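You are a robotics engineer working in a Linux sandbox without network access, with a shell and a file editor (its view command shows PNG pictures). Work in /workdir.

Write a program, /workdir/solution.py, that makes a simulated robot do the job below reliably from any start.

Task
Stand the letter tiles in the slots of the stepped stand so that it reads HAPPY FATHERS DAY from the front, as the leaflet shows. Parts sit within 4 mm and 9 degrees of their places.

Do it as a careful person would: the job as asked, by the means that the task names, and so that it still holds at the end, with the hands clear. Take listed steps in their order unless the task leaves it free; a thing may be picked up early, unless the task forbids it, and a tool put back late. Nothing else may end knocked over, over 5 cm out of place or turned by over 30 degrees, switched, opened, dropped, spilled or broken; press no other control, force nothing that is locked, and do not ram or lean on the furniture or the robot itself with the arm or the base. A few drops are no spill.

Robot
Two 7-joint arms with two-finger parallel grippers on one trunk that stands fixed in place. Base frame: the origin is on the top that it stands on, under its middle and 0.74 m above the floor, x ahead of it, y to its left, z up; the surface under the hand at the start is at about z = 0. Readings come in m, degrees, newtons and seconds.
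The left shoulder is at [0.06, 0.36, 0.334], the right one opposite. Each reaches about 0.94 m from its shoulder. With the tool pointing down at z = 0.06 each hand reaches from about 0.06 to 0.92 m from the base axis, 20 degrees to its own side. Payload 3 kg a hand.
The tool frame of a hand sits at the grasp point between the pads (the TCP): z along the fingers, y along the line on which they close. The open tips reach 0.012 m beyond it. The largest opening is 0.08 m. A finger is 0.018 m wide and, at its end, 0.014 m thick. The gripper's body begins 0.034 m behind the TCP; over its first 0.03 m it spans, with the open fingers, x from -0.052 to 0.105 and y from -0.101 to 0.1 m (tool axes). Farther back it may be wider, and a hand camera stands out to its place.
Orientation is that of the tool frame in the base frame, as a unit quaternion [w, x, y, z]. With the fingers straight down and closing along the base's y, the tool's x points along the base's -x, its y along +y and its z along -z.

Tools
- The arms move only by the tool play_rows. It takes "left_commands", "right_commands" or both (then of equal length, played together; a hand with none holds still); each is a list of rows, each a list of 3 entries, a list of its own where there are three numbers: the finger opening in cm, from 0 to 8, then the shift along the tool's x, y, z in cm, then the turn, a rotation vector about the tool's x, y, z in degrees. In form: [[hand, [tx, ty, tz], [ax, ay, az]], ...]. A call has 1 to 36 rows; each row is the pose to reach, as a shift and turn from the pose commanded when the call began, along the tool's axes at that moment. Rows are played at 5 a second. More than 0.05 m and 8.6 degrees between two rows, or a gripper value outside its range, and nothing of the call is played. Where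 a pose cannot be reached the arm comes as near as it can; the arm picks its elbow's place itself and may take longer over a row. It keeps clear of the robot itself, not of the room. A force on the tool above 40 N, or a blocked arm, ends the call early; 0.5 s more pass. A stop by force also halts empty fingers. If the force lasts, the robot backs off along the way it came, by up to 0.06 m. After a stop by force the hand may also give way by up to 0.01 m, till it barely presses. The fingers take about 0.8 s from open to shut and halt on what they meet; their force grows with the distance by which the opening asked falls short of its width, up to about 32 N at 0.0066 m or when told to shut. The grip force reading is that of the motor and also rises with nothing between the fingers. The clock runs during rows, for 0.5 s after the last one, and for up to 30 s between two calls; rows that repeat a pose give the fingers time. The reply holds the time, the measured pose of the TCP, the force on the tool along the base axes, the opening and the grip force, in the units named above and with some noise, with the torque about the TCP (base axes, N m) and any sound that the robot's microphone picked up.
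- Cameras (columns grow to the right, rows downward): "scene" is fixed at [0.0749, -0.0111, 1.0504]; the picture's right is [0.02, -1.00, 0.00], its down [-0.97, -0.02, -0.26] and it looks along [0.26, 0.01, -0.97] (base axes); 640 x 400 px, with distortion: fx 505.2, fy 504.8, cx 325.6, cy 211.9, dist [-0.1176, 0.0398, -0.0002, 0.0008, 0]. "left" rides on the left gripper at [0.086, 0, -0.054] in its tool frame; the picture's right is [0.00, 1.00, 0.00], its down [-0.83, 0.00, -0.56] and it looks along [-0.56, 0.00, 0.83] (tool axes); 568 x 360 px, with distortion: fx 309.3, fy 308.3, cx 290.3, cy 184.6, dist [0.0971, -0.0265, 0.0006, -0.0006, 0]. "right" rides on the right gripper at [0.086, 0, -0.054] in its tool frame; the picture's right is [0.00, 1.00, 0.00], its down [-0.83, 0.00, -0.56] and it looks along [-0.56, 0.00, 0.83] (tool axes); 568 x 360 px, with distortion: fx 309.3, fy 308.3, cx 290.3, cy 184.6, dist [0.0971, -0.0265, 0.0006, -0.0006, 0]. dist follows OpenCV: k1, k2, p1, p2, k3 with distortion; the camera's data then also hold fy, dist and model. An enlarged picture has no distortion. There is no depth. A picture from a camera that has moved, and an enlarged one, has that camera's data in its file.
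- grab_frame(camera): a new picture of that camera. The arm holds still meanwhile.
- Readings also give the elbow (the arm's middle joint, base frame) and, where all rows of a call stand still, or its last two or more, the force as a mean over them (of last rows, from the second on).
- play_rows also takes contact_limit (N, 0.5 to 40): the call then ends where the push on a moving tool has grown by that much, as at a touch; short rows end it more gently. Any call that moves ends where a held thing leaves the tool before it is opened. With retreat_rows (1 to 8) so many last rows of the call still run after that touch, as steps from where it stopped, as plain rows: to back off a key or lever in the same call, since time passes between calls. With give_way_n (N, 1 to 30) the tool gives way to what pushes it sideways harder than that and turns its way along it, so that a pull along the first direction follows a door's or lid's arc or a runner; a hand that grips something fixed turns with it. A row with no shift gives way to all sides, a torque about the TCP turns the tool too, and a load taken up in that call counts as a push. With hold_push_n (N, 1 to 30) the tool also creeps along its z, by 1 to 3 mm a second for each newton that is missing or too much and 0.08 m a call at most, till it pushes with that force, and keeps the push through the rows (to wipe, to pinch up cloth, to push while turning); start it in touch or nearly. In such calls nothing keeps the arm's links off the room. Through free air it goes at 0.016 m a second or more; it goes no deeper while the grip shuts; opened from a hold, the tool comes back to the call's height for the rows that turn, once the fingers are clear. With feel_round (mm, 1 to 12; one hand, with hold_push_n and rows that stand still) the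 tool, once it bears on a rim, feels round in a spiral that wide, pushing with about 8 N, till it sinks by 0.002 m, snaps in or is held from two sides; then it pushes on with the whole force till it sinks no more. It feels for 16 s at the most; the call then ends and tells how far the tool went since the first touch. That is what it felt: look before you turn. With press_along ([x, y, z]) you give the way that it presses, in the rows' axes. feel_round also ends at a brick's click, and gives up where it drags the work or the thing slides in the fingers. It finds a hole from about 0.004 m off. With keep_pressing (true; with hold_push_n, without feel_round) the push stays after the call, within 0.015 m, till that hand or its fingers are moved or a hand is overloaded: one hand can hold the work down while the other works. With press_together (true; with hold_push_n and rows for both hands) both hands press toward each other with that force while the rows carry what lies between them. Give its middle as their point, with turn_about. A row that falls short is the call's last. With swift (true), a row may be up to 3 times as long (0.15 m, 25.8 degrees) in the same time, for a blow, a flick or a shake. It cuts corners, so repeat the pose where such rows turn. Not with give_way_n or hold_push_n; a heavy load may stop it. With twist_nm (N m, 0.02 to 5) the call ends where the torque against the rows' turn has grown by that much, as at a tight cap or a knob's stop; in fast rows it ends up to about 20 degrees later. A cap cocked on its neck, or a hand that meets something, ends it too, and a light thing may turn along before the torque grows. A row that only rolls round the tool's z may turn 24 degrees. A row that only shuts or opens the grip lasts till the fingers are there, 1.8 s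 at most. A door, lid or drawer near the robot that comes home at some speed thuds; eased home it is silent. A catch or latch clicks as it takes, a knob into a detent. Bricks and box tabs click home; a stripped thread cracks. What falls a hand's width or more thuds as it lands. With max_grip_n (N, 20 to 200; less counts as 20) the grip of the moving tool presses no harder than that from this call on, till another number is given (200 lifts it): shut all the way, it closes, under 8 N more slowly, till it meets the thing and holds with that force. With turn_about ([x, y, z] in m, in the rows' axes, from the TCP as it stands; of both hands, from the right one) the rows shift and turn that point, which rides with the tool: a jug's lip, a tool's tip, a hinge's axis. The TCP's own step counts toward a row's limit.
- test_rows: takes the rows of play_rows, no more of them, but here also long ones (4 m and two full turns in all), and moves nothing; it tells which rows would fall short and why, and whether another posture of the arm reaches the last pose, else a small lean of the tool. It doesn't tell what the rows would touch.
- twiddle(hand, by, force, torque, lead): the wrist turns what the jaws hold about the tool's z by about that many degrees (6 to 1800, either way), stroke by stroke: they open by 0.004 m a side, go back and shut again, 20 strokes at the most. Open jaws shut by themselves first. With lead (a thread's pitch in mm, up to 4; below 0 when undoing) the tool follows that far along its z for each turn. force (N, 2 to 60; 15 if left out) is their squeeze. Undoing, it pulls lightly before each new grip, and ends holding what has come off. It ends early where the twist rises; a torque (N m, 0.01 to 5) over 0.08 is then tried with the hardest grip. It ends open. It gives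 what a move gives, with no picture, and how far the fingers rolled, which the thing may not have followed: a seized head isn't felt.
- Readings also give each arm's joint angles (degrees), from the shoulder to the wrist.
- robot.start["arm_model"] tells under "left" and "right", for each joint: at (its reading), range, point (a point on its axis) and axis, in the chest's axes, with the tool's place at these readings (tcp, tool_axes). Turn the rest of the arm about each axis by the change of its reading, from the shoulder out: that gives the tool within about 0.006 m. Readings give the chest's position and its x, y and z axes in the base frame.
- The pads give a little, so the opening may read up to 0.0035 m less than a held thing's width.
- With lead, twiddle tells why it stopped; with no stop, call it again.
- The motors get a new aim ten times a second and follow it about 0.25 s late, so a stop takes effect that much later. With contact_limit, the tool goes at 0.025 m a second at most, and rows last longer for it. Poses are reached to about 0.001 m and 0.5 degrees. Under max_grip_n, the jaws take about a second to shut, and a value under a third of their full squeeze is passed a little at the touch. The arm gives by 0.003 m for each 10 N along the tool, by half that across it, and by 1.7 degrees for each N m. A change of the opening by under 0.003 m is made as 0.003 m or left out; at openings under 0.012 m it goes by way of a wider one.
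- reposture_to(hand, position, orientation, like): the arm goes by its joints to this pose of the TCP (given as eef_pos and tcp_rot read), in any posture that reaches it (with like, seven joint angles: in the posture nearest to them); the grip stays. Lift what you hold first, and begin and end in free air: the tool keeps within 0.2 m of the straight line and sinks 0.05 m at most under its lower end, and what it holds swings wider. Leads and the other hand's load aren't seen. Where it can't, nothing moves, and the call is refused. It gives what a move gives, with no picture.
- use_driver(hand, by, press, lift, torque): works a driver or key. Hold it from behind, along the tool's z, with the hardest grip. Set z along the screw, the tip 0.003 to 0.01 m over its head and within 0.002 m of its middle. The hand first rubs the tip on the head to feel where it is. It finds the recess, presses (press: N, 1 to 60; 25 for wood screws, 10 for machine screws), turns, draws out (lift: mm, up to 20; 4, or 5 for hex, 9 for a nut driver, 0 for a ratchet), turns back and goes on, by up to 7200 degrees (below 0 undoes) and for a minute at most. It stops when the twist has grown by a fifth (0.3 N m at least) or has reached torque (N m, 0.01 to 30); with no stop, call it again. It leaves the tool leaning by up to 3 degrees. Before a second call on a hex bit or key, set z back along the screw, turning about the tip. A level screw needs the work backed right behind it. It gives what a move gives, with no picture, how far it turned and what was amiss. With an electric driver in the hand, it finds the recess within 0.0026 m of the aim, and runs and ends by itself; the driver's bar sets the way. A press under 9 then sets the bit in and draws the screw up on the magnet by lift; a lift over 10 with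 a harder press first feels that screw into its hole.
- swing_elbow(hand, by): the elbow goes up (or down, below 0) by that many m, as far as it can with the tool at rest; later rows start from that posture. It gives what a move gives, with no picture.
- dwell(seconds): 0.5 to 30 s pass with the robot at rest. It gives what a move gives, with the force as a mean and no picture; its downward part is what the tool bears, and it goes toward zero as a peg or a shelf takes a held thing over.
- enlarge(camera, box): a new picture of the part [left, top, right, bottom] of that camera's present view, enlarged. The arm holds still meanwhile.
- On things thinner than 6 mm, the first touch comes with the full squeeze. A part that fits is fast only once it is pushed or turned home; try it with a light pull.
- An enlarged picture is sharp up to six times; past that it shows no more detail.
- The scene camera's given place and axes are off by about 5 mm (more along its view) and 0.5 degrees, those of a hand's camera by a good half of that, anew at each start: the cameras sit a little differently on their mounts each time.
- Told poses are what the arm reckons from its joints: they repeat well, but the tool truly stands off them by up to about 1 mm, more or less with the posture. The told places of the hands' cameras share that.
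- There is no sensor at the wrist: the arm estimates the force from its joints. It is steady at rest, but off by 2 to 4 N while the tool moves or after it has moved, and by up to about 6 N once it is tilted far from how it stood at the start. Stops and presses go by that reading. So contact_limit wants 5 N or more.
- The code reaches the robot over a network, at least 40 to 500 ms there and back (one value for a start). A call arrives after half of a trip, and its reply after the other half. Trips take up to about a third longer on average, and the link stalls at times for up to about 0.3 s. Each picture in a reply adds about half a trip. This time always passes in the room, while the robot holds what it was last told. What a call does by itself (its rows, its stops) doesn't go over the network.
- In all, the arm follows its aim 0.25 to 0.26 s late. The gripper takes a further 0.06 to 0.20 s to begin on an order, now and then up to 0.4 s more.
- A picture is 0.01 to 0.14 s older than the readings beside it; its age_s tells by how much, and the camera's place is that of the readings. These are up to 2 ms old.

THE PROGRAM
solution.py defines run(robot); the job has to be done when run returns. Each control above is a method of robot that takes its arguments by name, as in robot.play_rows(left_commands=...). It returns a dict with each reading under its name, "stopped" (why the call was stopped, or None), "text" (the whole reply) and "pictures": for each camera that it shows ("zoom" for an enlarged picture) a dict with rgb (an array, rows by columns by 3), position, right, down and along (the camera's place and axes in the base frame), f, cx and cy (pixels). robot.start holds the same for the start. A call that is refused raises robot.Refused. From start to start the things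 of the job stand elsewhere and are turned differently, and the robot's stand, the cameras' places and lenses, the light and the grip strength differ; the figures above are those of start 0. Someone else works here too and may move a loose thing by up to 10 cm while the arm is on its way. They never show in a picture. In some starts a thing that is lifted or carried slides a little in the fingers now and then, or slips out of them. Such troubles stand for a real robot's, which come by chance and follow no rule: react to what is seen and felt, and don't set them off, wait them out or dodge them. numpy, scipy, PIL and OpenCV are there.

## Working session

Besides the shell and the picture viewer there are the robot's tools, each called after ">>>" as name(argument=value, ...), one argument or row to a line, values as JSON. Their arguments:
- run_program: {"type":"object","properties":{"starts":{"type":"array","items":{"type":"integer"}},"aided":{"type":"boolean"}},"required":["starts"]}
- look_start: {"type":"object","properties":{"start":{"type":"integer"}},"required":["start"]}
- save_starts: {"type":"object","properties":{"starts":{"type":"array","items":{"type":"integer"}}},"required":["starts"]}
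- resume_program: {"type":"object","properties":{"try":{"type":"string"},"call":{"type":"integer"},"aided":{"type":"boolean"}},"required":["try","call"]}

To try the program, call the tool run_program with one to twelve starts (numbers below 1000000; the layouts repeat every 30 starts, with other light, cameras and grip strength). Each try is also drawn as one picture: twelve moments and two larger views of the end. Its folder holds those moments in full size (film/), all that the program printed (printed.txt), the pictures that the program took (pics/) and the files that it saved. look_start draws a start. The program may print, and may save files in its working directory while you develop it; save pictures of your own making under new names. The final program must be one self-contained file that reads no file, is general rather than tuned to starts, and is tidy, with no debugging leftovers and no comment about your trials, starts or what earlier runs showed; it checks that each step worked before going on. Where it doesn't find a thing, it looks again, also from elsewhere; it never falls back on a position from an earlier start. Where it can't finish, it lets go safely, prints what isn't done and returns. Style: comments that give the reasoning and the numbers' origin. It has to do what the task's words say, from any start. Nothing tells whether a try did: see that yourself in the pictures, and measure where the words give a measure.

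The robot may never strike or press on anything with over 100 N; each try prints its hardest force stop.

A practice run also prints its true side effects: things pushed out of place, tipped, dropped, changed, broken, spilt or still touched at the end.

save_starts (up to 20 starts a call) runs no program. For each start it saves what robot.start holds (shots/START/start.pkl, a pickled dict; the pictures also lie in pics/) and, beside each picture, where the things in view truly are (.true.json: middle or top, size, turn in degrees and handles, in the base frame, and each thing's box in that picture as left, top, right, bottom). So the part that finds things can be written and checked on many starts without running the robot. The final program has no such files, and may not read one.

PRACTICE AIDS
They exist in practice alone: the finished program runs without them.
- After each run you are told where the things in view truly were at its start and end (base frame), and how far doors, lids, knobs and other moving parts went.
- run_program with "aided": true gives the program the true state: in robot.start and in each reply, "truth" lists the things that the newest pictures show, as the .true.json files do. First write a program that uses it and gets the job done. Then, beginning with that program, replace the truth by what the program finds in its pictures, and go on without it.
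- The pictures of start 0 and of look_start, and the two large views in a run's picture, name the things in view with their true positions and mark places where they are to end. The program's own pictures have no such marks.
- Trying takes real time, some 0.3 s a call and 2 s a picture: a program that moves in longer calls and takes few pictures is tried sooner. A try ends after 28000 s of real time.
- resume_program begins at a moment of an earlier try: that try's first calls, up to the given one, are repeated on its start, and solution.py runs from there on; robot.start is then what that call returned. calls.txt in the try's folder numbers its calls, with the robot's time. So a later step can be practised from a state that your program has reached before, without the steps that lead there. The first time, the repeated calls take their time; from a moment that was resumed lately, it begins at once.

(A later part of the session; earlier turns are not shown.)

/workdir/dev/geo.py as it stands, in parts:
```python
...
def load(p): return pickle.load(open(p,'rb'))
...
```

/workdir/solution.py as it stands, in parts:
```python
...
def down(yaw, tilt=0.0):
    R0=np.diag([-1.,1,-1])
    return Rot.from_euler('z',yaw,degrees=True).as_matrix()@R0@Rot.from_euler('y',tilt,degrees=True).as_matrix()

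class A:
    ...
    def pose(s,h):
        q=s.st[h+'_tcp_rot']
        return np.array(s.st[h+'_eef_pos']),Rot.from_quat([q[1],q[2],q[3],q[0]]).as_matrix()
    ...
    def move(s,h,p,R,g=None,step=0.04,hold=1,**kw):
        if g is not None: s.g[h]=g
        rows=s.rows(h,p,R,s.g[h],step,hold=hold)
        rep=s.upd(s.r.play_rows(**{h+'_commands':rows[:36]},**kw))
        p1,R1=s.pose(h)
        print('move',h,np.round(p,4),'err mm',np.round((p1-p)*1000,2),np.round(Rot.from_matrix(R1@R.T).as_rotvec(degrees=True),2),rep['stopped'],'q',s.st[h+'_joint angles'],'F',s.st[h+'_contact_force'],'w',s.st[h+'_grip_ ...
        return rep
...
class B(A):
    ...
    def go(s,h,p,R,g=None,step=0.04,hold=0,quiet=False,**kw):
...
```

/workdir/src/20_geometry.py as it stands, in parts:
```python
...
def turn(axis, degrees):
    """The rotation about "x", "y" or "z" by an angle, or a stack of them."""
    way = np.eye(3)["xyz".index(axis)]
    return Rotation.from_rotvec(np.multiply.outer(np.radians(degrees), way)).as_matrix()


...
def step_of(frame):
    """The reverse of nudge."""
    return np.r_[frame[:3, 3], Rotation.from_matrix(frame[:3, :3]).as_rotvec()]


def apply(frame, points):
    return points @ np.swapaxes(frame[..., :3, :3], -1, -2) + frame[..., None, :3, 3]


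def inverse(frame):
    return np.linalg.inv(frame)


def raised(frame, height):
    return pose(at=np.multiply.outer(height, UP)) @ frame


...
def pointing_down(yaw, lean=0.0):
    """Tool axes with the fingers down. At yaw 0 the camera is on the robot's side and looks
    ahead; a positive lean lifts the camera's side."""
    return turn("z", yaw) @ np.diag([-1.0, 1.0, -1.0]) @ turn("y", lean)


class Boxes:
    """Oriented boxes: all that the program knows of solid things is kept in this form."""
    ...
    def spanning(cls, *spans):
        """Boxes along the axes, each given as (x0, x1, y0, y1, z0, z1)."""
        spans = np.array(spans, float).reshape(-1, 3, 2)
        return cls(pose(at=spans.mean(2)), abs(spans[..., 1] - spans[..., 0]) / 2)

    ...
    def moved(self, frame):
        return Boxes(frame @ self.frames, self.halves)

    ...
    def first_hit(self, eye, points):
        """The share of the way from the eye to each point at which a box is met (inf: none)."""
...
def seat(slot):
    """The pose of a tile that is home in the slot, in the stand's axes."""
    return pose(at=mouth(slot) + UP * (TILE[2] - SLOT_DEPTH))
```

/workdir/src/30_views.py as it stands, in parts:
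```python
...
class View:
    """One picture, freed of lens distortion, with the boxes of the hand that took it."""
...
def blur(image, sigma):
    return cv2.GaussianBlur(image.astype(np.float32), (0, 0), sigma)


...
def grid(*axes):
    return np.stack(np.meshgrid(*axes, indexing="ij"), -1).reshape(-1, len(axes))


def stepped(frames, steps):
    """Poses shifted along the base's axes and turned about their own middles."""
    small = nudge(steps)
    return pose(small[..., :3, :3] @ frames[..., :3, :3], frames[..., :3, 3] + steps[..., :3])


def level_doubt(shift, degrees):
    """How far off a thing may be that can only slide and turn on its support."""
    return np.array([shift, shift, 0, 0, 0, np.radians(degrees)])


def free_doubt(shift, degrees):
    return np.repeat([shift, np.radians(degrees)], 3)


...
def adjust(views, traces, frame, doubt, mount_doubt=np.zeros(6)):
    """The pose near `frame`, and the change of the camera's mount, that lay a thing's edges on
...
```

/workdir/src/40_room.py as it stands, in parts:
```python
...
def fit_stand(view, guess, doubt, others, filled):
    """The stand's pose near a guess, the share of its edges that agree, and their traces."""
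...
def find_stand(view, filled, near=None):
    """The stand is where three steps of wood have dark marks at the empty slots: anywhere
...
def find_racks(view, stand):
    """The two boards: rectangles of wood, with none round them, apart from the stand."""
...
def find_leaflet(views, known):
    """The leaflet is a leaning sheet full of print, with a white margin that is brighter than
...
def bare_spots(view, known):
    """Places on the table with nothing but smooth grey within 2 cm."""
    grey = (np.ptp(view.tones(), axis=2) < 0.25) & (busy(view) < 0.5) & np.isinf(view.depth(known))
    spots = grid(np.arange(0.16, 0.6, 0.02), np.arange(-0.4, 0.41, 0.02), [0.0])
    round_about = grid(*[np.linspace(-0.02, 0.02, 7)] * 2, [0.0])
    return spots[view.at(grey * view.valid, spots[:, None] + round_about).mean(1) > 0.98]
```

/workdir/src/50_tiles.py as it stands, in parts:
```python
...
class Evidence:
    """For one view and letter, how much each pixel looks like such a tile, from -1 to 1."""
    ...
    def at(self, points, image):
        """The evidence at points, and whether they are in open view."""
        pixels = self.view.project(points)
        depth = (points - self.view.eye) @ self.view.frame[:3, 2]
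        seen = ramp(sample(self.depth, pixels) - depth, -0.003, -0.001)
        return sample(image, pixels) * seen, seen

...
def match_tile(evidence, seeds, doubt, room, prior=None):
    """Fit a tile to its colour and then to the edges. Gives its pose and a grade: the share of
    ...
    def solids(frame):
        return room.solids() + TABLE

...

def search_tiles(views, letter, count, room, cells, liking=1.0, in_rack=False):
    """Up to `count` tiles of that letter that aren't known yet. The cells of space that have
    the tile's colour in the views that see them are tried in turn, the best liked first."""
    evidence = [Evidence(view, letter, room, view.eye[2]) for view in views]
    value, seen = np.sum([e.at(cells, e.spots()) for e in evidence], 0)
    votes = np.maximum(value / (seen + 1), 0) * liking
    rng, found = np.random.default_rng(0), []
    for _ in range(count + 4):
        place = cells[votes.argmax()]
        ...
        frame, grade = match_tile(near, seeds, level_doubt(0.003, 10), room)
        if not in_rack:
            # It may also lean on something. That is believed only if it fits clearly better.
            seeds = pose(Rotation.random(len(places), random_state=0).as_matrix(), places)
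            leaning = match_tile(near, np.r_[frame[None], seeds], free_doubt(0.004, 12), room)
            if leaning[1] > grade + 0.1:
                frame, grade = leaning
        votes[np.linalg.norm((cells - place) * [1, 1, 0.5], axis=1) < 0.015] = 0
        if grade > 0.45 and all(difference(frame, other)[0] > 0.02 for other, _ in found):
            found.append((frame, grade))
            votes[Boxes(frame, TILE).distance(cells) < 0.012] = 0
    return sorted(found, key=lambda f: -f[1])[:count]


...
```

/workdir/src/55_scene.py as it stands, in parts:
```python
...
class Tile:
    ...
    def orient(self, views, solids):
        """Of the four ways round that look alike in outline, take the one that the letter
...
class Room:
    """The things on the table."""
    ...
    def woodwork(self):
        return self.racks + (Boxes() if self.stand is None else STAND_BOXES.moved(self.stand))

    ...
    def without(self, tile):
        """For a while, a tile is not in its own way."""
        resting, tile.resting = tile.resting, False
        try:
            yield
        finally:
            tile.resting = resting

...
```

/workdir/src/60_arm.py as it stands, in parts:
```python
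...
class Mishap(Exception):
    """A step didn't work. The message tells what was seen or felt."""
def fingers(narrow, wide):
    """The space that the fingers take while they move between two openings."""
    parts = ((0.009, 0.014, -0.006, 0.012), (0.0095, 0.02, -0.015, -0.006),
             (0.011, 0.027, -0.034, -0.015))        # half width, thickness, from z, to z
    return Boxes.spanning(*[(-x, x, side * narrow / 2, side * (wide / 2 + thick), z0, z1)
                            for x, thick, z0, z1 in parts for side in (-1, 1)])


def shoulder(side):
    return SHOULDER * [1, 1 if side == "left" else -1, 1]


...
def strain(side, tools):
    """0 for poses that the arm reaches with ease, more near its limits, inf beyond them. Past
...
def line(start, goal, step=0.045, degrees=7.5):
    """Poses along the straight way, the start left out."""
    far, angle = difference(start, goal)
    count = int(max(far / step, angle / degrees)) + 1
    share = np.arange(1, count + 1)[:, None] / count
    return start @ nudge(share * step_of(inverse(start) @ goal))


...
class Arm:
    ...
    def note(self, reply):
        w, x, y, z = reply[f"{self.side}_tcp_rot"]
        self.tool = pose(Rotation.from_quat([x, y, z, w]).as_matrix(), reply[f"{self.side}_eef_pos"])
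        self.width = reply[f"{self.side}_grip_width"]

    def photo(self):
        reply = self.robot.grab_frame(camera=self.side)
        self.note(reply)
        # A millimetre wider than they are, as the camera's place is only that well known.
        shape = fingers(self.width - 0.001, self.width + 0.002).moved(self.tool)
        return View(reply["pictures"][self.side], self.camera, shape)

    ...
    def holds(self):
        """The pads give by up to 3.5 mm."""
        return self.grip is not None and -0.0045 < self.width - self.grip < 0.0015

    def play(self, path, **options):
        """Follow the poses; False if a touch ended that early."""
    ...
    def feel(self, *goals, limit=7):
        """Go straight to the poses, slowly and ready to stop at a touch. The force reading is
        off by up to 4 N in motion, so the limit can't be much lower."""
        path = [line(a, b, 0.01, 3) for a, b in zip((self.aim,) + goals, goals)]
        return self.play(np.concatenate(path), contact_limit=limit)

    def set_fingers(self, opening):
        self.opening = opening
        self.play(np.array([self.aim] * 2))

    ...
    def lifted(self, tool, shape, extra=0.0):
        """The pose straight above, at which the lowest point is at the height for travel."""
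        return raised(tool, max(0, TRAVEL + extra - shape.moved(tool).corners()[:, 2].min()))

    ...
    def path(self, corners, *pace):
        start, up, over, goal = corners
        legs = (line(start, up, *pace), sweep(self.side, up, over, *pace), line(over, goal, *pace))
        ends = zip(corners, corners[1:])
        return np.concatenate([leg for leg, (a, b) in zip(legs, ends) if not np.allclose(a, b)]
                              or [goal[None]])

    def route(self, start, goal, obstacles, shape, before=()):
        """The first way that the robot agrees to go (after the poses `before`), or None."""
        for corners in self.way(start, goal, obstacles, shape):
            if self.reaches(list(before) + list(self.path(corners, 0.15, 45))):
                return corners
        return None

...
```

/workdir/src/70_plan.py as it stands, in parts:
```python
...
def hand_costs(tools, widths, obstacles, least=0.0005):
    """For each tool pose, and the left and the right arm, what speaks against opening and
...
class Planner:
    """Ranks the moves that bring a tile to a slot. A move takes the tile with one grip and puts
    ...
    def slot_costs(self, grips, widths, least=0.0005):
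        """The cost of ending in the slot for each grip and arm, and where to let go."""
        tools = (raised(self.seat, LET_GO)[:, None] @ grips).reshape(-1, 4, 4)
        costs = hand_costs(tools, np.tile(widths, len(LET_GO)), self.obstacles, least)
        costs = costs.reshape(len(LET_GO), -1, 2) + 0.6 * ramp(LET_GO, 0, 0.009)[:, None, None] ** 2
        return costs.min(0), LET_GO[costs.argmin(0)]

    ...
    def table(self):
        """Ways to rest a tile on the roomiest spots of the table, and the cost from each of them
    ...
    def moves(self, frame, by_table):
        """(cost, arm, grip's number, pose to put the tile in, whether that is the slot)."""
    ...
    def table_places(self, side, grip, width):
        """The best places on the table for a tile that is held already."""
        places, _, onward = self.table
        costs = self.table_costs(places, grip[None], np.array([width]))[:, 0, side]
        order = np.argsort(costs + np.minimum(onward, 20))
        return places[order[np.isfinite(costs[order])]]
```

```bash
cd /workdir && cat > src/80_job.py <<'E'

# -------------------------------------------------------------------------------------- the job

# Every other slot of a row comes first, while the fingers have room on both sides of it.
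ORDER = sorted(SLOTS, key=lambda slot: (slot[0], slot[1] % 2, slot[1]))
MIDDLE = np.array([0.38, 0.0, 0.0])             # of the part of the table that both arms reach
PARK = np.array([0.28, 0.74, HIGH])             # the left hand's place out of the other's way


class Job:
    def __init__(self, robot):
        self.arms = [Arm(robot, side) for side in SIDES]
        self.arm, self.room = self.arms[1], Room()

    # ---- looking

    def park(self, arm):
        place = pose(pointing_down(0), PARK * np.sign(shoulder(arm.side)))
        if not arm.parked and not arm.go(place, self.room.obstacles()):
            raise Mishap(f"the {arm.side} arm has no way out")
        arm.parked = True

    def use(self, arm):
        if arm is not self.arm:
            self.park(self.arm)
            self.arm = arm

    def look(self, target, distance, yaw=0.0, slant=25.0, either=True):
        """A view of the target, along about that yaw and that many degrees off straight down.
        The other arm takes it if this one can't."""
        options = grid(np.arange(-180, 180, 15), np.arange(5, 60, 8), (1, 1.2, 1.5))
        yaws, slants = yaw + options[:, 0], options[:, 1]
        rots = pointing_down(yaws, CAMERA_SLANT - slants)
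        eyes = target - rots @ turn("y", -CAMERA_SLANT)[:, 2] * distance * options[:, 2:]
        tools, obstacles = pose(rots, eyes - rots @ CAMERA_AT), self.room.obstacles()
        costs = abs(options[:, 0]) / 45 + abs(slants - slant) / 20 + 3 * (options[:, 2] - 1)
        costs += 2 * np.isfinite(self.room.woodwork().first_hit(target + 0.002 * UP, eyes))
        for arm in sorted(self.arms, key=lambda arm: arm is not self.arm)[:1 + either]:
            total = costs + strain(arm.side, tools)
            total[arm.shape().gap(tools, obstacles) < 0.02] = np.inf
            for _ in range(8):
                best = total.argmin()
                if total[best] == np.inf:
                    break
                self.use(arm)
                if arm.go(tools[best], obstacles):
                    return arm.photo()
                total[np.linalg.norm(eyes - eyes[best], axis=1) < 0.05] = np.inf
        raise Mishap("no arm can look at that place")

    def others(self):
        """What may hide a part of the stand."""
        loose = [tile.frame for tile in self.room.tiles if tile.resting and not tile.slot]
        return (self.room.leaflet + Boxes(loose, [TILE] * len(loose))
                + self.arm.load.moved(self.arm.tool))

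    def set_stand(self, stand):
        self.room.stand = stand
        for tile in self.room.tiles:
            if tile.slot:
                tile.frame = stand @ seat(tile.slot)

    def locate_stand(self):
        """Find the stand anew from high above, wherever it is; gives that view."""
        filled = self.room.filled()
        for shift in ((0, 0, 0), (-0.06, 0.1, 0), (-0.06, -0.1, 0)):
            view = self.look(MIDDLE + shift, 0.56, slant=13, either=False)
            if not view.camera.cast.any():      # most of this picture is the grey table
                tones = np.log(blur(view.rgb, 2) + 1).reshape(-1, 3)
                view.camera.cast = np.median(tones - tones[:, 1:2], 0)
            stand, share, _ = fit_stand(view, find_stand(view, filled), level_doubt(0.004, 2),
                                        self.others(), filled)
            if share > 0.5:
                self.set_stand(stand)
                return view
        raise Mishap("the stand isn't to be seen")

    def calibrate(self, top):
        """The camera sits some millimetres off its told place. Its true place is the one that
        makes the stand come out the same from all sides. False if the views don't agree."""
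        stand, views, traces = self.room.stand, [top], []
        inward = -np.sign(shoulder(self.arm.side)[1])
        for yaw, slant in ((-45, 20), (45, 35), (135, 15)):
            views.append(self.look(stand[:3, 3] + UP * STEP_TOP[1], 0.29, inward * yaw, slant, False))
        for view in views:
            traces += fit_stand(view, find_stand(view, (), stand), free_doubt(0.005, 0.5),
                                self.room.leaflet, ())[2]
        stand, change, share = adjust(views, traces, stand, level_doubt(0.01, 2), free_doubt(0.004, 0.4))
        if share > 0.85:
            top.camera.mount = top.camera.mount @ change
            self.set_stand(stand)
        return share > 0.85

    def map_table(self, top):
        room = self.room
        views = [top]
        for shift in (0, 0.15, -0.15):
            room.racks = find_racks(views[0], room.stand)
            views.append(self.look(MIDDLE + (0.18, shift, 0.08), 0.45, slant=29, either=False))
            room.leaflet = find_leaflet(views, room.woodwork())
            if room.leaflet is not None and len(room.racks.frames) == 2:
                break
            room.leaflet = Boxes()
            views[0] = self.locate_stand()
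        else:
            raise Mishap("the racks and the leaflet aren't to be seen")
        # Other things stand beside the racks and behind the leaflet: the hands keep high there.
        across = room.racks.corners()[:, 1]
        room.unseen = Boxes.spanning((-0.1, 0.9, across.max() + 0.12, 0.9, 0, 0.28),
                                     (room.leaflet.corners()[:, 0].max(), 0.9, -0.9, 0.9, 0, 0.6))
        room.spots = bare_spots(views[0], room.solids())

    def survey(self):
        """Calibrate both cameras, and find everything. Each looks at the rack across from it."""
        room, views = self.room, []
        self.park(self.arms[0])
        for arm in self.arms[::-1]:
            self.use(arm)
            for _ in range(3):
                top = self.locate_stand()
                if not len(room.leaflet.frames):
                    self.map_table(top)
                if self.calibrate(top):
                    break
            else:
                raise Mishap("the views of the stand don't agree")
            inward = -np.sign(shoulder(arm.side)[1])
            rack = max(room.racks.frames[:, :3, 3], key=lambda place: inward * place[1])
            views += [self.look(rack + 0.02 * UP, 0.3, inward * yaw, slant, False)
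                      for yaw, slant in ((45, 30), (110, 20))]
        cells = apply(room.racks.frames, grid(np.arange(-0.1, 0.1, 0.004), np.arange(-0.085, 0.085, 0.004),
                                              (0.025, 0.038))).reshape(-1, 3)
        letters = "".join(WORDS)
        for letter in sorted(set(letters), reverse=True):
            found = search_tiles(views, letter, letters.count(letter), room, cells, in_rack=True)
            for number in range(letters.count(letter)):
                # Until its letter is read, a tile is taken to stand upright and face the robot.
                tile = Tile(letter, pose(turn("z", -90), MIDDLE))
                tile.resting = number < len(found)
                if tile.resting:
                    tile.put(found[number][0])
                    tile.orient(views, room.solids())
                room.tiles.append(tile)

    def find(self, tile):
        """Look for a tile that isn't where it was: round there first, then all over the table."""
        room, last = self.room, tile.frame[:3, 3] * [1, 1, 0]
        places = sorted(grid((0.22, 0.42), (-0.3, 0, 0.3), [0]), key=lambda p: np.linalg.norm(p - last))
        for place in [last] + places:
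            views = [self.look(place, 0.34, yaw, 15) for yaw in (-60, 60)]
            cells = place + grid(*[np.arange(-0.2, 0.2, 0.006)] * 2, np.arange(0.005, 0.12, 0.006))
            liking = 0.3 + np.exp(-((cells - last)[:, :2] ** 2).sum(1) / 0.12 ** 2)
            for frame, _ in search_tiles(views, tile.letter, 2, room, cells, liking, 0.3):
                top = frame[:3, 3] + UP * (abs(frame[2, :3]) @ TILE)
                views = [self.look(top, 0.18, yaw, 28) for yaw in (-100, 0, 100)]
                cells = frame[:3, 3] + grid(*[np.arange(-0.03, 0.03, 0.004)] * 3)
                for frame, _ in search_tiles(views, tile.letter, 1, room, cells):
                    tile.put(frame)
                    tile.orient(views, room.solids())
                    tile.resting = tile.handled = True
                    return
        raise Mishap(f"the {tile.letter} isn't to be seen")

    def see(self, tile, view, doubt, lifts=(0,)):
        """Refine a tile's pose in a view; False if it isn't there. It may be higher or lower."""
        with self.room.without(tile):
            distance = np.linalg.norm(view.eye - tile.frame[:3, 3])
            evidence = Evidence(view, tile.letter, self.room, distance)
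            seeds = raised(tile.frame, np.repeat(lifts, 6 // len(lifts)))
            frame, grade = match_tile([evidence], seeds, doubt, self.room, tile.frame)
            if grade > 0.5:
                tile.frame = frame
                tile.orient([view], self.room.solids())
        return grade > 0.5

    # ---- handling

    def choose(self, slot):
        """A tile for the slot and its next move, as the robot has agreed to make it."""
        letter, options = WORDS[slot[0]][slot[1]], []
        for tile in self.room.tiles:
            if tile.letter == letter and tile.resting and not tile.slot:
                with self.room.without(tile):
                    planner = Planner(self.room, slot)
                direct = min([move[0] for move in planner.moves(tile.frame, False)], default=np.inf)
                # A tile that is on its way goes on. Of two that can go straight to the slot the
                # more awkward is taken, as later slots are harder to get at.
                options.append(((not tile.handled, direct > 3.3, -min(direct, 3.3)), tile, planner))
        options.sort(key=lambda option: option[0])
        for by_table in (False, True):
            for _, tile, planner in options:
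                refused = []
                for cost, side, grip, place, into_slot in planner.moves(
                        tile.frame, by_table or tile.handled):
                    if len(refused) == 30 or cost > 3.6 and not (by_table or tile.handled):
                        break
                    ends = tile.frame @ GRIPS[grip], raised(place, 0.009) @ GRIPS[grip]
                    if any(side == other and far < 0.004 and angle < 5 for other, tool in refused
                           for far, angle in (difference(tool, end) for end in ends)):
                        continue
                    problem = self.rehearse(self.arms[side], ends, GRIP_WIDTHS[grip], planner)
                    if problem is None:
                        return tile, planner, self.arms[side], grip, place, into_slot
                    refused.append((side, problem))
        return None

    def rehearse(self, arm, ends, width, planner):
        """None if the robot agrees to go to both poses in turn; else the one it won't go to."""
        self.use(arm)
        start, before, shape = arm.aim, [], PALM + fingers(width, width + PLAY)
        for end in ends:
            corners = arm.route(start, end, planner.obstacles, shape, before)
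            if corners is None:
                return end
            start, before = end, arm.path(corners, 0.15, 45)
        return None

    def pick(self, tile, planner, grip):
        arm, width = self.arm, GRIP_WIDTHS[grip]
        arm.opening = 0.06
        if not arm.go(raised(tile.frame @ GRIPS[grip], 0.06), self.room.obstacles()):
            raise Mishap("the hand can't get over the tile")
        before = tile.frame
        if not self.see(tile, arm.photo(), np.array([0.003, 0.003, 0.0003, 0.02, 0.02, 0.08])):
            tile.resting = False
            raise Mishap(f"the {tile.letter} isn't where it was")
        tool = tile.frame @ GRIPS[grip]
        if (difference(before, tile.frame)[1] > 90
                or np.isinf(hand_costs(tool[None], np.array([width]), planner.obstacles, -0.0005)).all()):
            raise Mishap(f"the {tile.letter} needs another grip")
        arm.opening = width + PLAY
        arm.play(np.r_[line(arm.aim, raised(tool, 0.06)), line(raised(tool, 0.06), raised(tool, 0.025), 0.02)])
        tile.resting, tile.handled = False, True
        if not arm.feel(tool):
            raise Mishap(f"the fingers met something on their way to the {tile.letter}")
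        arm.set_fingers(0)
        arm.grip = width
        if not arm.holds():
            arm.grip = None
            raise Mishap(f"the fingers closed to {1000 * arm.width:.0f} mm on the {tile.letter}")
        # The fingers push the tile to their middle and square to their pads.
        held = inverse(arm.tool) @ tile.frame
        axis = held[:3, abs(held[1, :3]).argmax()]
        held = stepped(held, np.r_[0, -held[1, 3], 0, np.cross(axis * np.sign(axis[1]), (0, 1, 0))])
        arm.load = Boxes(held, TILE)
        if not arm.feel(raised(arm.aim, 0.012), limit=15):
            raise Mishap(f"the {tile.letter} is caught")

    def measure(self, tile, view):
        """Find how the tile sits in the fingers now. It slides downward, if at all."""
        arm = self.arm
        for doubt in (np.array([0.0007, 0.0007, 0.003, 0.04, 0.04, 0.02]), free_doubt(0.003, 12)):
            tile.frame = arm.tool @ arm.load.frames[0]
            if self.see(tile, view, doubt, (0, -0.004, -0.008)):
                arm.load = Boxes(inverse(arm.tool) @ tile.frame, TILE)
                return
        raise Mishap(f"the {tile.letter} isn't to be seen in the fingers")

    def local_stand(self, view):
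        """The stand as this view shows it, errors of the arm's posture and all, so that they
        cancel against those of the tile in the same view. None if it isn't where it was."""
        doubt = np.array([0.001, 0.001, 0.0003, 0.002, 0.002, 0.006])
        stand, share, _ = fit_stand(view, self.room.stand, doubt, self.others(), self.room.filled())
        return stand if share > 0.6 else None

    def insert(self, tile, planner, slot):
        """Put the held tile into the slot and let go; False if this grip can't do that."""
        arm, side = self.arm, self.arms.index(self.arm)
        height, misses = None, 0
        for _ in range(10):
            grip = inverse(arm.load.frames[0])
            costs, let_go = planner.slot_costs(grip[None], np.array([arm.grip]), -0.001)
            if costs[0, side] == np.inf or misses == 3:
                return False
            end = raised(planner.seat, let_go[0, side]) @ grip
            near = raised(planner.seat, SLOT_DEPTH + 0.004) @ grip
            if height is None:
                # First from the height of travel, where it does no harm if the stand has moved.
                height = max(0.02, arm.lifted(near, arm.shape())[2, 3] - near[2, 3])
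                if not arm.go(raised(near, height), planner.obstacles):
                    return False
            elif height > 0:
                height = 0
                arm.feel(pose(near[:3, :3], np.r_[near[:2, 3], arm.aim[2, 3]]), near)
            elif difference(arm.tool, near)[0] > 0.008:
                arm.feel(raised(near, 0.004), near)
            elif arm.feel(near, end, limit=6) and arm.tool[2, 3] < end[2, 3] + 0.0012:
                self.release(tile, raised(planner.seat, 0))
                return True
            else:
                misses += 1
                arm.play(line(arm.aim, near, 0.005))
            view = arm.photo()
            self.measure(tile, view)
            stand = self.local_stand(view)
            if stand is None:
                self.locate_stand()
                planner, height = Planner(self.room, slot), None
            else:
                planner.seat = stand @ seat(slot)
        return False

    def set_down(self, tile, places):
        """Stand or lay the held tile on the first of these places that the arm can get to."""
        arm, obstacles = self.arm, self.room.obstacles()
        for place in places[:20]:
            tool = place @ inverse(arm.load.frames[0])
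            if arm.route(arm.aim, tool, obstacles, arm.shape()) and arm.go(raised(tool, 0.03), obstacles):
                break
        else:
            raise Mishap(f"there is no place to set the {tile.letter} down")
        self.measure(tile, arm.photo())
        tool = place @ inverse(arm.load.frames[0])
        arm.feel(raised(tool, 0.015), tool, limit=6)
        self.release(tile, place)

    def release(self, tile, place):
        arm = self.arm
        width, arm.grip, arm.load = arm.grip, None, Boxes()
        tile.frame = place
        arm.set_fingers(width + PLAY)
        arm.play(line(arm.aim, raised(arm.aim, 0.02), 0.01))
        arm.opening = 0.06
        arm.play(line(arm.aim, raised(arm.aim, 0.045)))
        tile.resting = self.see(tile, arm.photo(), np.array([0.001, 0.001, 0.002, 0.04, 0.04, 0.04]), (0, 0.005))
        if not tile.resting:
            raise Mishap(f"the {tile.letter} didn't stay where it was put")

    def claim(self, tile):
        """Count a tile as home if it is within half of what the task allows of a free seat."""
        for slot in SLOTS:
            far, angle = difference(tile.frame, self.room.stand @ seat(slot))
            if WORDS[slot[0]][slot[1]] == tile.letter and far < 0.0025 and angle < 6:
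                tile.slot, tile.frame = slot, self.room.stand @ seat(slot)

    def advance(self, slot):
        """Make one move toward filling the slot."""
        for tile in self.room.tiles:
            if not tile.resting and tile.letter == WORDS[slot[0]][slot[1]]:
                self.find(tile)
                self.claim(tile)
                return
        choice = self.choose(slot)
        if choice is None:
            raise Mishap("no grip brings a tile to the slot")
        tile, planner, arm, grip, place, into_slot = choice
        try:
            self.pick(tile, planner, grip)
            if into_slot and self.insert(tile, planner, slot):
                self.claim(tile)
                return
            places = planner.table_places(self.arms.index(arm), inverse(arm.load.frames[0]), arm.grip)
            self.set_down(tile, places if into_slot else np.r_[place[None], places])
        except Mishap:
            self.withdraw(tile)
            raise

    def withdraw(self, tile):
        """After a mishap: open the hand, over a support if it still holds the tile, and rise."""
        arm = self.arm
        if len(arm.load.frames):
            tile.frame = arm.tool @ arm.load.frames[0]
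        if arm.grip:
            with contextlib.suppress(Mishap):
                arm.feel(raised(arm.aim, -arm.shape().moved(arm.aim).corners()[:, 2].min()), limit=6)
        arm.grip, arm.load = None, Boxes()
        arm.set_fingers(min(0.08, max(arm.opening, arm.width + PLAY)))
        arm.play(line(arm.aim, arm.lifted(arm.aim, arm.shape()), 0.02))

    def work(self):
        tries = dict.fromkeys(ORDER, 0)
        while True:
            waiting = [slot for slot in ORDER if slot not in self.room.filled() and tries[slot] < 12]
            if not waiting:
                return
            slot = min(waiting, key=lambda slot: tries[slot] // 8)
            tries[slot] += 1
            try:
                self.advance(slot)
            except Mishap as mishap:
                print(f"{WORDS[slot[0]]}, letter {slot[1] + 1}: {mishap}")


def run(robot):
    job = Job(robot)
    try:
        job.survey()
        job.work()
        job.park(job.arm)
    except (Mishap, robot.Refused) as trouble:
        print("Stopped:", trouble)
    missing = [f"{WORDS[row][place]} of {WORDS[row]}" for row, place in SLOTS
               if (row, place) not in job.room.filled()]
    print("Not in place: " + ", ".join(missing) if missing else "The stand reads " + " ".join(WORDS))
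E
python3 - <<'E'
p='/workdir/src/50_tiles.py'; s=open(p).read()
s=s.replace("liking=1.0, in_rack=False):","liking=1.0, least=0.5, in_rack=False):").replace("if grade > 0.45 and","if grade > least and")
open(p,'w').write(s)
E
cat > dev/debug.py <<'E'


# ======================= development logging only (never in the final file) =======================
import time as _time, traceback as _tb, pickle as _pk
np.set_printoptions(precision=1, suppress=True, linewidth=200)
_LOG = open('log.txt', 'w'); _S = dict(n=0, clock=0, cpu=_time.process_time())
def _log(*a): print('%6.0f' % _S['clock'], *a, file=_LOG, flush=True)
def _d(a, b):
    s = step_of(inverse(a) @ b); return '%s %s' % (s[:3] * 1000, np.degrees(s[3:]))
def _P(T): return '%s z%s y%s' % ((T[:3, 3] * 1000).round(), (T[:3, 2] * 10).round(), (T[:3, 1] * 10).round())
def _wrap(owner, name, after):
    f = getattr(owner, name) if owner else globals()[name]
    def g(*a, **k):
        r = f(*a, **k); after(r, *a, **k); return r
    setattr(owner, name, g) if owner else globals().__setitem__(name, g)
class _Robot:
    def __init__(s, r): s.r = r; s.start = r.start; s.Refused = r.Refused
    def __getattr__(s, name):
        def call(**k):
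            rep = getattr(s.r, name)(**k); _S['clock'] = rep.get('clock', _S['clock']); _S['rep'] = rep
            if rep.get('stopped') or (rep.get('heard') and name == 'play_rows'): _log('  STOP', str(rep.get('stopped'))[:70], rep.get('heard'))
            if name == 'test_rows' and 'fall short' in rep['text']: _log('  test:', rep['text'][:170].replace('\n', ' '))
            return rep
        return call
def _photo(v, arm):
    _S['n'] += 1; v.n = _S['n']; rep = _S['rep']
    _pk.dump(dict(pic=rep['pictures'][arm.side], st={k: rep[k] for k in rep if k not in ('pictures', 'arm_model')}, side=arm.side, mount=arm.camera.mount, cast=arm.camera.cast, room=_state(_S['job'].room)), open('v%03d.pkl' % v.n, 'wb'))
def _state(room): return dict(stand=room.stand, racks=(room.racks.frames, room.racks.halves), leaflet=(room.leaflet.frames, room.leaflet.halves), spots=room.spots, unseen=(room.unseen.frames, room.unseen.halves), tiles=[dict(vars(t)) for t in room.tiles])
_wrap(Arm, 'photo', _photo)
def _play(r, arm, path, **k):
    if not r: _log('  play ended', _d(path[-1], arm.tool), _S['rep'][arm.side + '_contact_force'], _S['rep'][arm.side + '_joint angles'])
_wrap(Arm, 'play', _play)
_wrap(None, 'fit_stand', lambda r, v, g, *a: _log('  stand v%d %.2f' % (v.n, r[1]), _d(g, r[0])))
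def _match(r, ev, seeds, doubt, room, prior=None):
    _S['last'] = r
    if prior is not None: _log('  tile v%d %.2f' % (ev[0].view.n, r[1]), _d(prior, r[0]))
    elif len(room.tiles) == 15: _log('  match', [e.view.n for e in ev], '%.2f' % r[1], _P(r[0]))
    _pk.dump(r[0], open('v%03d_fit.pkl' % ev[0].view.n, 'wb'))
_wrap(None, 'match_tile', _match)
_wrap(None, 'search_tiles', lambda r, v, c, *a, **k: _log('search', c, ['%.2f %s' % (g, (f[:3, 3] * 1000).round()) for f, g in r]))
_wrap(Job, 'calibrate', lambda r, j, top: _log('calibrate', r, _d(np.eye(4), top.camera.mount), _P(j.room.stand)))
def _choose(r, j, slot):
    if r is None: _log('CHOOSE none', slot); return
    t, pl, arm, g, place, into = r[:6]; G = GRIPS[g]
    _log('CHOOSE', slot, t.letter, _P(t.frame), 'read' if t.read else '', arm.side, 'xyz'[abs(G[:3, 1]).argmax()], 'lean %.0f' % np.degrees(np.arccos(-G[2, 2])), 'front' if (G[:3, :3] @ CAMERA_AT)[1] < -.02 else 'blind', 'g%d' % g, 'slot' if into else _P(place))
_wrap(Job, 'choose', _choose)
_wrap(Job, 'claim', lambda r, j, t: _log('  claim', t.letter, t.slot, t.read))
_wrap(Job, 'find', lambda r, j, t: _log('FOUND', t.letter, _P(t.frame), t.read))
_init = Job.__init__
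def _ji(s, robot): _init(s, robot); _S['job'] = s
Job.__init__ = _ji
_mi = Mishap.__init__
def _m(s, text): _mi(s, text); _log('MISHAP', text)
Mishap.__init__ = _m
_run = run
def run(robot):
    try: _run(_Robot(robot))
    except Exception: print(_tb.format_exc()[-900:])
    _pk.dump(_state(_S['job'].room), open('room.pkl', 'wb'))
    print('clock %.0f cpu %.0f pics %d' % (_S['clock'], _time.process_time() - _S['cpu'], _S['n']))
E
cat > dev/build.sh <<'E'
#!/bin/sh
# build.sh [final]
cd /workdir; cat src/*.py > solution.py
[ "$1" = final ] || cat dev/debug.py $1 >> solution.py
python3 -c "import ast;ast.parse(open('solution.py').read())"; wc -l solution.py
E
chmod +x dev/build.sh; dev/build.sh; python3 -m pyflakes solution.py 2>&1 | head
```

```text
1529 solution.py
python3.13: No module named pyflakes
```

>>> run_program(
  starts=[0],
)

```text
start 0: the program ran to its end; ended at 6 s after 5 calls; force stops 0; side effects: none; picture: runs/011_start0/film.png
truly, at the start (base frame, m): letter stand middle [0.363, -0.005, 0.039], turned 83.0 degrees; letter tile middle [0.25, 0.218, 0.027], turned -90.0 degrees; letter tile middle [0.335, -0.301, 0.027], turned -90.0 degrees; letter tile middle [0.42, 0.311, 0.027], turned -90.0 degrees; letter tile middle [0.25, -0.27, 0.027], turned -90.0 degrees; letter tile middle [0.25, 0.28, 0.027], turned -90.0 degrees; letter tile middle [0.25, -0.208, 0.027], turned -90.0 degrees; letter tile middle [0.335, 0.218, 0.027], turned -90.0 degrees; letter tile middle [0.335, -0.239, 0.027], turned -90.0 degrees; letter tile middle [0.335, 0.28, 0.027], turned -90.0 degrees; letter tile middle [0.42, -0.239, 0.027], turned -90.0 degrees; letter tile middle [0.335, 0.342, 0.027], turned -90.0 degrees; letter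 tile middle [0.25, -0.332, 0.027], turned -90.0 degrees; letter tile middle [0.42, 0.249, 0.027], turned -90.0 degrees; letter tile middle [0.25, 0.342, 0.027], turned -90.0 degrees; letter tile middle [0.42, -0.301, 0.027], turned -90.0 degrees
truly, at the end (base frame, m): letter stand middle [0.363, -0.005, 0.039], turned 83.0 degrees; letter tile middle [0.25, 0.218, 0.027], turned -90.0 degrees; letter tile middle [0.335, -0.301, 0.027], turned -90.0 degrees; letter tile middle [0.42, 0.311, 0.027], turned -90.0 degrees; letter tile middle [0.25, -0.27, 0.027], turned -90.0 degrees; letter tile middle [0.25, 0.28, 0.027], turned -90.0 degrees; letter tile middle [0.25, -0.208, 0.027], turned -90.0 degrees; letter tile middle [0.335, 0.218, 0.027], turned -90.0 degrees; letter tile middle [0.335, -0.239, 0.027], turned -90.0 degrees; letter tile middle [0.335, 0.28, 0.027], turned -90.0 degrees; letter tile middle [0.42, -0.239, 0.027], turned -90.0 degrees; letter tile middle [0.335, 0.342, 0.027], turned -90.0 degrees; letter tile middle [0.25, -0.332, 0.027], turned -90.0 degrees; letter tile middle [0.42, 0.249, 0.027], turned -90.0 degrees; letter tile middle [0.25, 0.342, 0.027], turned -90.0 degrees; letter tile middle [0.42, -0.301, 0.027], turned -90.0 degrees
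Traceback (most recent call last):
  File "solution.py", line 1526, in run
    try: _run(_Robot(robot))
         ~~~~^^^^^^^^^^^^^^^
  File "solution.py", line 1462, in run
    job.survey()
    ~~~~~~~~~~^^
  File "solution.py", line 1195, in survey
    top = self.locate_stand()
  File "solution.py", line 1142, in locate_stand
    view = self.look(MIDDLE + shift, 0.56, slant=13, either=False)
  File "solution.py", line 1122, in look
    return arm.photo()
           ~~~~~~~~~^^
  File "solution.py", line 1483, in g
    r = f(*a, **k); after(r, *a, **k); return r
  File "solution.py", line 865, in photo
    self.note(reply)
    ~~~~~~~~~^^^^^^^
  File "solution.py", line 859, in note
    w, x, y, z = reply[f"{self.side}_tcp_rot"]
                 ~~~~~^^^^^^^^^^^^^^^^^^^^^^^^
KeyError: 'right_tcp_rot'

clock 6 cpu 0 pics 0
```

```bash
cd /workdir && python3 - <<'E'
p='src/60_arm.py'; s=open(p).read()
s=s.replace('''        reply = self.robot.grab_frame(camera=self.side)
        self.note(reply)
''','''        picture = self.robot.grab_frame(camera=self.side)["pictures"][self.side]
''').replace('View(reply["pictures"][self.side], self','View(picture, self')
open(p,'w').write(s)
p='dev/debug.py'; s=open(p).read()
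s=s.replace("st={k: rep[k] for k in rep if k not in ('pictures', 'arm_model')},","tool=arm.tool, width=arm.width, load=arm.load.frames, truth=rep.get('truth'),")
open(p,'w').write(s)
E
wc -l src/*; dev/build.sh
```

```text
   36 src/10_head.py
  137 src/20_geometry.py
  189 src/30_views.py
  139 src/40_room.py
  169 src/50_tiles.py
   75 src/55_scene.py
  202 src/60_arm.py
  127 src/70_plan.py
  394 src/80_job.py
 1468 total
1528 solution.py
```

>>> run_program(
  starts=[0],
)

```text
start 0: the program ran to its end; ended at 3419 s after 3271 calls; force stops 2, the hardest at 134 N; side effects: none; picture: runs/012_start0/film.png
truly, at the start (base frame, m): letter stand middle [0.363, -0.005, 0.039], turned 83.0 degrees; letter tile middle [0.25, 0.218, 0.027], turned -90.0 degrees; letter tile middle [0.335, -0.301, 0.027], turned -90.0 degrees; letter tile middle [0.42, 0.311, 0.027], turned -90.0 degrees; letter tile middle [0.25, -0.27, 0.027], turned -90.0 degrees; letter tile middle [0.25, 0.28, 0.027], turned -90.0 degrees; letter tile middle [0.25, -0.208, 0.027], turned -90.0 degrees; letter tile middle [0.335, 0.218, 0.027], turned -90.0 degrees; letter tile middle [0.335, -0.239, 0.027], turned -90.0 degrees; letter tile middle [0.335, 0.28, 0.027], turned -90.0 degrees; letter tile middle [0.42, -0.239, 0.027], turned -90.0 degrees; letter tile middle [0.335, 0.342, 0.027], turned -90.0 degrees; letter tile middle [0.25, -0.332, 0.027], turned -90.0 degrees; letter tile middle [0.42, 0.249, 0.027], turned -90.0 degrees; letter tile middle [0.25, 0.342, 0.027], turned -90.0 degrees; letter tile middle [0.42, -0.301, 0.027], turned -90.0 degrees
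truly, at the end (base frame, m): letter stand middle [0.367, -0.004, 0.039], turned 83.0 degrees; letter tile middle [0.299, -0.399, 0.004], turned -151.0 degrees; letter tile middle [0.365, -0.085, 0.061], turned 83.0 degrees; letter tile middle [0.329, 0.0, 0.089], turned 83.0 degrees; letter tile middle [0.334, 0.04, 0.089], turned 83.0 degrees; letter tile middle [0.339, 0.08, 0.089], turned 83.0 degrees; letter tile middle [0.36, -0.124, 0.061], turned 83.0 degrees; letter tile middle [0.325, -0.039, 0.089], turned 83.0 degrees; letter tile middle [0.369, -0.045, 0.061], turned 83.0 degrees; letter tile middle [0.524, 0.166, 0.004], turned -43.0 degrees; letter tile middle [0.38, 0.034, 0.061], turned 83.0 degrees; letter tile middle [0.385, 0.075, 0.061], turned 83.0 degrees; letter tile middle [0.39, 0.114, 0.061], turned 82.0 degrees; letter tile middle [0.516, -0.37, 0.022], turned -64.0 degrees; letter tile middle [0.264, 0.124, 0.004], turned -120.0 degrees; letter tile middle [0.538, -0.4, 0.022], turned -59.0 degrees
HAPPY, letter 1: the arm stopped on its way
HAPPY, letter 1: the right arm has no way out
HAPPY, letter 1: the right arm has no way out
HAPPY, letter 1: the right arm has no way out
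HAPPY, letter 1: the right arm has no way out
HAPPY, letter 1: the right arm has no way out
HAPPY, letter 1: the right arm has no way out
HAPPY, letter 3: the right arm has no way out
HAPPY, letter 3: the right arm has no way out
HAPPY, letter 3: the right arm has no way out
HAPPY, letter 3: the right arm has no way out
HAPPY, letter 3: the right arm has no way out
HAPPY, letter 3: the right arm has no way out
HAPPY, letter 3: the right arm has no way out
HAPPY, letter 3: the right arm has no way out
HAPPY, letter 4: the arm stopped on its way
FATHERS, letter 7: the S isn't to be seen in the fingers
FATHERS, letter 2: the tile left the fingers
FATHERS, letter 4: the tile left the fingers
FATHERS, letter 6: the arm stopped on its way
DAY, letter 1: the arm stopped on its way
DAY, letter 1: the D didn't stay where it was put
DAY, letter 1: the D isn't where it was
DAY, letter 3: the arm stopped on its way
DAY, letter 2: no grip brings a tile to the slot
DAY, letter 2: no grip brings a tile to the slot
DAY, letter 2: no grip brings a tile to the slot
DAY, letter 2: no grip brings a tile to the slot
DAY, letter 2: no grip brings a tile to the slot
DAY, letter 2: no grip brings a tile to the slot
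DAY, letter 2: no grip brings a tile to the slot
DAY, letter 2: no grip brings a tile to the slot
HAPPY, letter 1: the stand isn't to be seen
HAPPY, letter 1: the H isn't where it was
FATHERS, letter 1: the F is caught
FATHERS, letter 4: no grip brings a tile to the slot
FATHERS, letter 4: no grip brings a tile to the slot
FATHERS, letter 6: the arm stopped on its way
DAY, letter 1: the D isn't where it was
DAY, letter 1: no arm can look at that place
DAY, letter 1: no grip brings a tile to the slot
DAY, letter 3: the fingers met something on their way to the Y
DAY, letter 2: no grip brings a tile to the slot
DAY, letter 2: no grip brings a tile to the slot
DAY, letter 2: no grip brings a tile to the slot
DAY, letter 2: no grip brings a tile to the slot
Not in place: H of HAPPY, F of FATHERS, H of FATHERS, D of DAY, A of DAY, Y of DAY
clock 3419 cpu 707 pics 488
```

```bash
cd /workdir; wc -l runs/012_start0/log.txt; head -60 runs/012_start0/log.txt | cut -c1-230; grep -n -B3 -A2 "STOP" runs/012_start0/log.txt | grep -i -B3 -A2 "passed" | cut -c1-230
```

```text
2246 runs/012_start0/log.txt
     6   stand v1 0.96 [ 0.2 -0.7  0. ] [ 0.   0.  -0.2]
    20   stand v1 1.00 [ 0.2 -1.6 -4.8] [-0. -0. -0.]
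    20   stand v3 1.00 [-1.8 -0.9 -4. ] [-0.1 -0.1  0. ]
    20   stand v4 0.99 [ 3.  -2.4 -3.6] [-0.2 -0.  -0.6]
    20   stand v5 1.00 [ 1.7  0.7 -4.6] [-0.4 -0.2 -0.1]
    20 calibrate True [ 3.1 -1.3 -4.1] [-0.2 -0.   0.3] [364.  -4.   0.] z[ 0.  0. 10.] y[-10.   1.   0.]
    38   stand v8 0.99 [ 0.2 -0.4  0. ] [ 0.   0.  -0.2]
    49   stand v8 1.00 [-0.  -1.5 -3.6] [-0.3  0.2 -0.1]
    49   stand v9 1.00 [ 2.6 -0.9 -3.6] [-0.4 -0.2 -0.3]
    49   stand v10 0.99 [-1.6 -3.9 -3.3] [-0.2  0.1 -0.2]
    49   stand v11 1.00 [-1.1  0.6 -4.9] [ 0.   0.2 -0.2]
    49 calibrate True [-1.3 -0.5 -4.3] [ 0.1  0.4 -0.6] [364.  -5.   0.] z[ 0.  0. 10.] y[-10.   1.   0.]
    56 search Y ['0.84 [ 421. -300.   27.]', '0.79 [251. 282.  27.]']
    56 search T ['0.81 [ 335. -239.   27.]']
    56 search S ['0.82 [ 252. -333.   27.]']
    56 search R ['0.85 [336. 344.  27.]']
    56 search P ['0.86 [ 251. -270.   27.]', '0.83 [421. 312.  27.]']
    56 search H ['0.89 [336. 282.  27.]', '0.85 [250. 220.  27.]']
    56 search F ['0.79 [ 250. -209.   27.]']
    56 search E ['0.90 [ 420. -238.   27.]']
    56 search D ['0.81 [420. 250.  27.]']
    56 search A ['0.79 [251. 344.  27.]', '0.77 [ 336. -300.   27.]', '0.67 [335. 220.  27.]']
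    72 CHOOSE (0, 0) H [336. 282.  27.] z[ 0.  0. 10.] y[10. -0.  0.] read right x lean 10 front g179 slot
    78   play ended [  -8.4 -171.6  -70.2] [ 0.2  1.4 -0.3] [-2.6, 2.0, -0.4] [-54.8, -22.7, 117.3, 130.9, 20.6, 36.7, 50.0]
    78 MISHAP the arm stopped on its way
    80   test: right hand would fall short: row 2 (row 2: the arm would meet the other arm; short by 0.032 m and 0.0 degrees; another posture of the arm reaches the last pose)
    80   test: right hand would fall short: row 2, 3 (row 2: the arm would meet the other arm; short by 0.031 m and 0.0 degrees; another posture of the arm reaches the last pose)
    80   test: right hand would fall short: row 3, 4, 5 (row 3: the arm would meet the other arm; short by 0.022 m and 0.0 degrees; another posture of the arm reaches the last pose)
    80   test: right hand would fall short: row 4, 5 (row 4: the arm would meet the other arm; short by 0.073 m and 0.0 degrees; another posture of the arm reaches the last pose)
    80   test: right hand would fall short: row 6, 7 (row 6: the arm would meet the other arm; short by 0.071 m and 0.0 degrees; another posture of the arm reaches the last pose)
    80   test: right hand would fall short: row 2 (row 2: the arm would meet the other arm; short by 0.022 m and 1.0 degrees; another posture of the arm reaches the last pose)
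    80   test: right hand would fall short: row 2, 3 (row 2: the arm would meet the other arm; short by 0.031 m and 2.0 degrees; another posture of the arm reaches the last pose)
    80   test: right hand would fall short: row 3, 4, 5 (row 3: the arm would meet the other arm; short by 0.032 m and 2.0 degrees; another posture of the arm reaches the last pose)
    80   test: right hand would fall short: row 4, 5 (row 4: the arm would meet the other arm; short by 0.104 m and 0.0 degrees; another posture of the arm reaches the last pose)
    80   test: right hand would fall short: row 6, 7 (row 6: the arm would meet the other arm; short by 0.1 m and 0.0 degrees; another posture of the arm reaches the last pose)
    80   test: right hand would fall short: row 5 (row 5: the arm would meet the other arm; short by 0.014 m and 14.0 degrees; another posture of the arm reaches the last pose)
    80   test: right hand would fall short: row 5, 6 (row 5: the arm would meet the other arm; short by 0.02 m and 21.0 degrees; another posture of the arm reaches the last pose)
    80   test: right hand would fall short: row 6, 7, 8 (row 6: the arm would meet the other arm; short by 0.017 m and 18.0 degrees; another posture of the arm reaches the last pose)
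    80   test: right hand would fall short: row 7, 8 (row 7: the arm would meet the other arm; short by 0.092 m and 0.0 degrees; another posture of the arm reaches the last pose)
    80 CHOOSE (0, 0) H [336. 282.  27.] z[ 0.  0. 10.] y[10. -0.  0.] read right x lean 20 blind g207 slot
    80   test: right hand would fall short: row 5 (row 5: the arm would meet the other arm; short by 0.014 m and 14.0 degrees; another posture of the arm reaches the last pose)
    80   test: right hand would fall short: row 5, 6 (row 5: the arm would meet the other arm; short by 0.02 m and 21.0 degrees; another posture of the arm reaches the last pose)
    80   test: right hand would fall short: row 6, 7 (row 6: the arm would meet the other arm; short by 0.017 m and 18.0 degrees; another posture of the arm reaches the last pose)
    80   test: right hand would fall short: row 7, 8 (row 7: the arm would meet the other arm; short by 0.059 m and 0.0 degrees; another posture of the arm reaches the last pose)
    91   tile v14 0.95 [ 2.7  1.4 -0.2] [ 2.  -1.3  1.3]
    97   test: right hand would fall short: row 7 (row 7: joint 2, 7 at its end (1 is at the shoulder); short by 0.011 m and 53.0 degrees; another posture of the arm reaches the last po
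    97   test: right hand would fall short: row 7, 8 (row 7: joint 2, 7 at its end (1 is at the shoulder); short by 0.011 m and 52.0 degrees; another posture of the arm reaches the last
    97   test: right hand would fall short: row 8, 9 (row 8: joint 2, 7 at its end (1 is at the shoulder); short by 0.01 m and 51.0 degrees; another posture of the arm reaches the last 
    97   test: right hand would fall short: row 8, 9, 10 (row 8: joint 2, 7 at its end (1 is at the shoulder); short by 0.009 m and 47.0 degrees; another posture of the arm reaches the 
    97   test: right hand would fall short: row 9, 10, 11 (row 9: joint 2, 7 at its end (1 is at the shoulder); short by 0.007 m and 39.0 degrees; another posture of the arm reaches the
   106   tile v15 0.73 [ 0.5 -1.8 -2. ] [-1.5  1.  -0.2]
   112   tile v16 0.98 [-3.1 -0.7 -2.4] [-0.7  0.2 -1.3]
   112   test: right hand would fall short: row 8, 9 (row 8: joint 2, 7 at its end (1 is at the shoulder); short by 0.068 m and 163.0 degrees; another posture of the arm reaches the las
   112   test: right hand would fall short: row 8, 9 (row 8: joint 2, 7 at its end (1 is at the shoulder); short by 0.067 m and 163.0 degrees; another posture of the arm reaches the las
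   112   test: right hand would fall short: row 8, 9 (row 8: joint 2, 7 at its end (1 is at the shoulder); short by 0.067 m and 162.0 degrees; another posture of the arm reaches the las
   112   test: right hand would fall short: row 9, 10 (row 9: joint 2, 7 at its end (1 is at the shoulder); short by 0.066 m and 161.0 degrees; another posture of the arm reaches the la
   112   test: right hand would fall short: row 10, 11, 12 (row 10: joint 2, 7 at its end (1 is at the shoulder); short by 0.064 m and 158.0 degrees; another posture of the arm reaches 
   112 MISHAP the right arm has no way out
   112   test: right hand would fall short: row 8, 9 (row 8: joint 2, 7 at its end (1 is at the shoulder); short by 0.068 m and 163.0 degrees; another posture of the arm reaches the las
   112   test: right hand would fall short: row 8, 9 (row 8: joint 2, 7 at its end (1 is at the shoulder); short by 0.067 m and 163.0 degrees; another posture of the arm reaches the las
1638-  2526   stand v368 0.17 [ 0.6 -0.5  0. ] [0.  0.  1.8]
1639-  2528   stand v369 0.27 [-0.3  0.8  0. ] [ 0.   0.  -0.5]
1640-  2528 MISHAP the stand isn't to be seen
1641:  2549   STOP stopped in row 2 (right hand): the force on the tool passed its limit  None
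1642-  2549   play ended [ 2.4  0.6 -8.4] [-0.4 -0.7  0.4] [1.7, 2.6, 0.3] [-31.7, 30.0, 65.2, 158.2, -31.7, 29.7, 65.5]
1643:  2549   STOP stopped in row 1 (right hand): the force on the tool passed its limit  None
1644-  2549   play ended [ 0.3 -0.6  1.2] [ 0.4  0.3 -0.3] [-0.7, 0.9, 1.5] [-31.3, 30.3, 64.8, 158.0, -31.7, 30.3, 65.2]
1645-  2559   match [370, 371] 1.00 [256. -89.   4.] z[-10.   1.   0.] y[ -0.   0. -10.]
```

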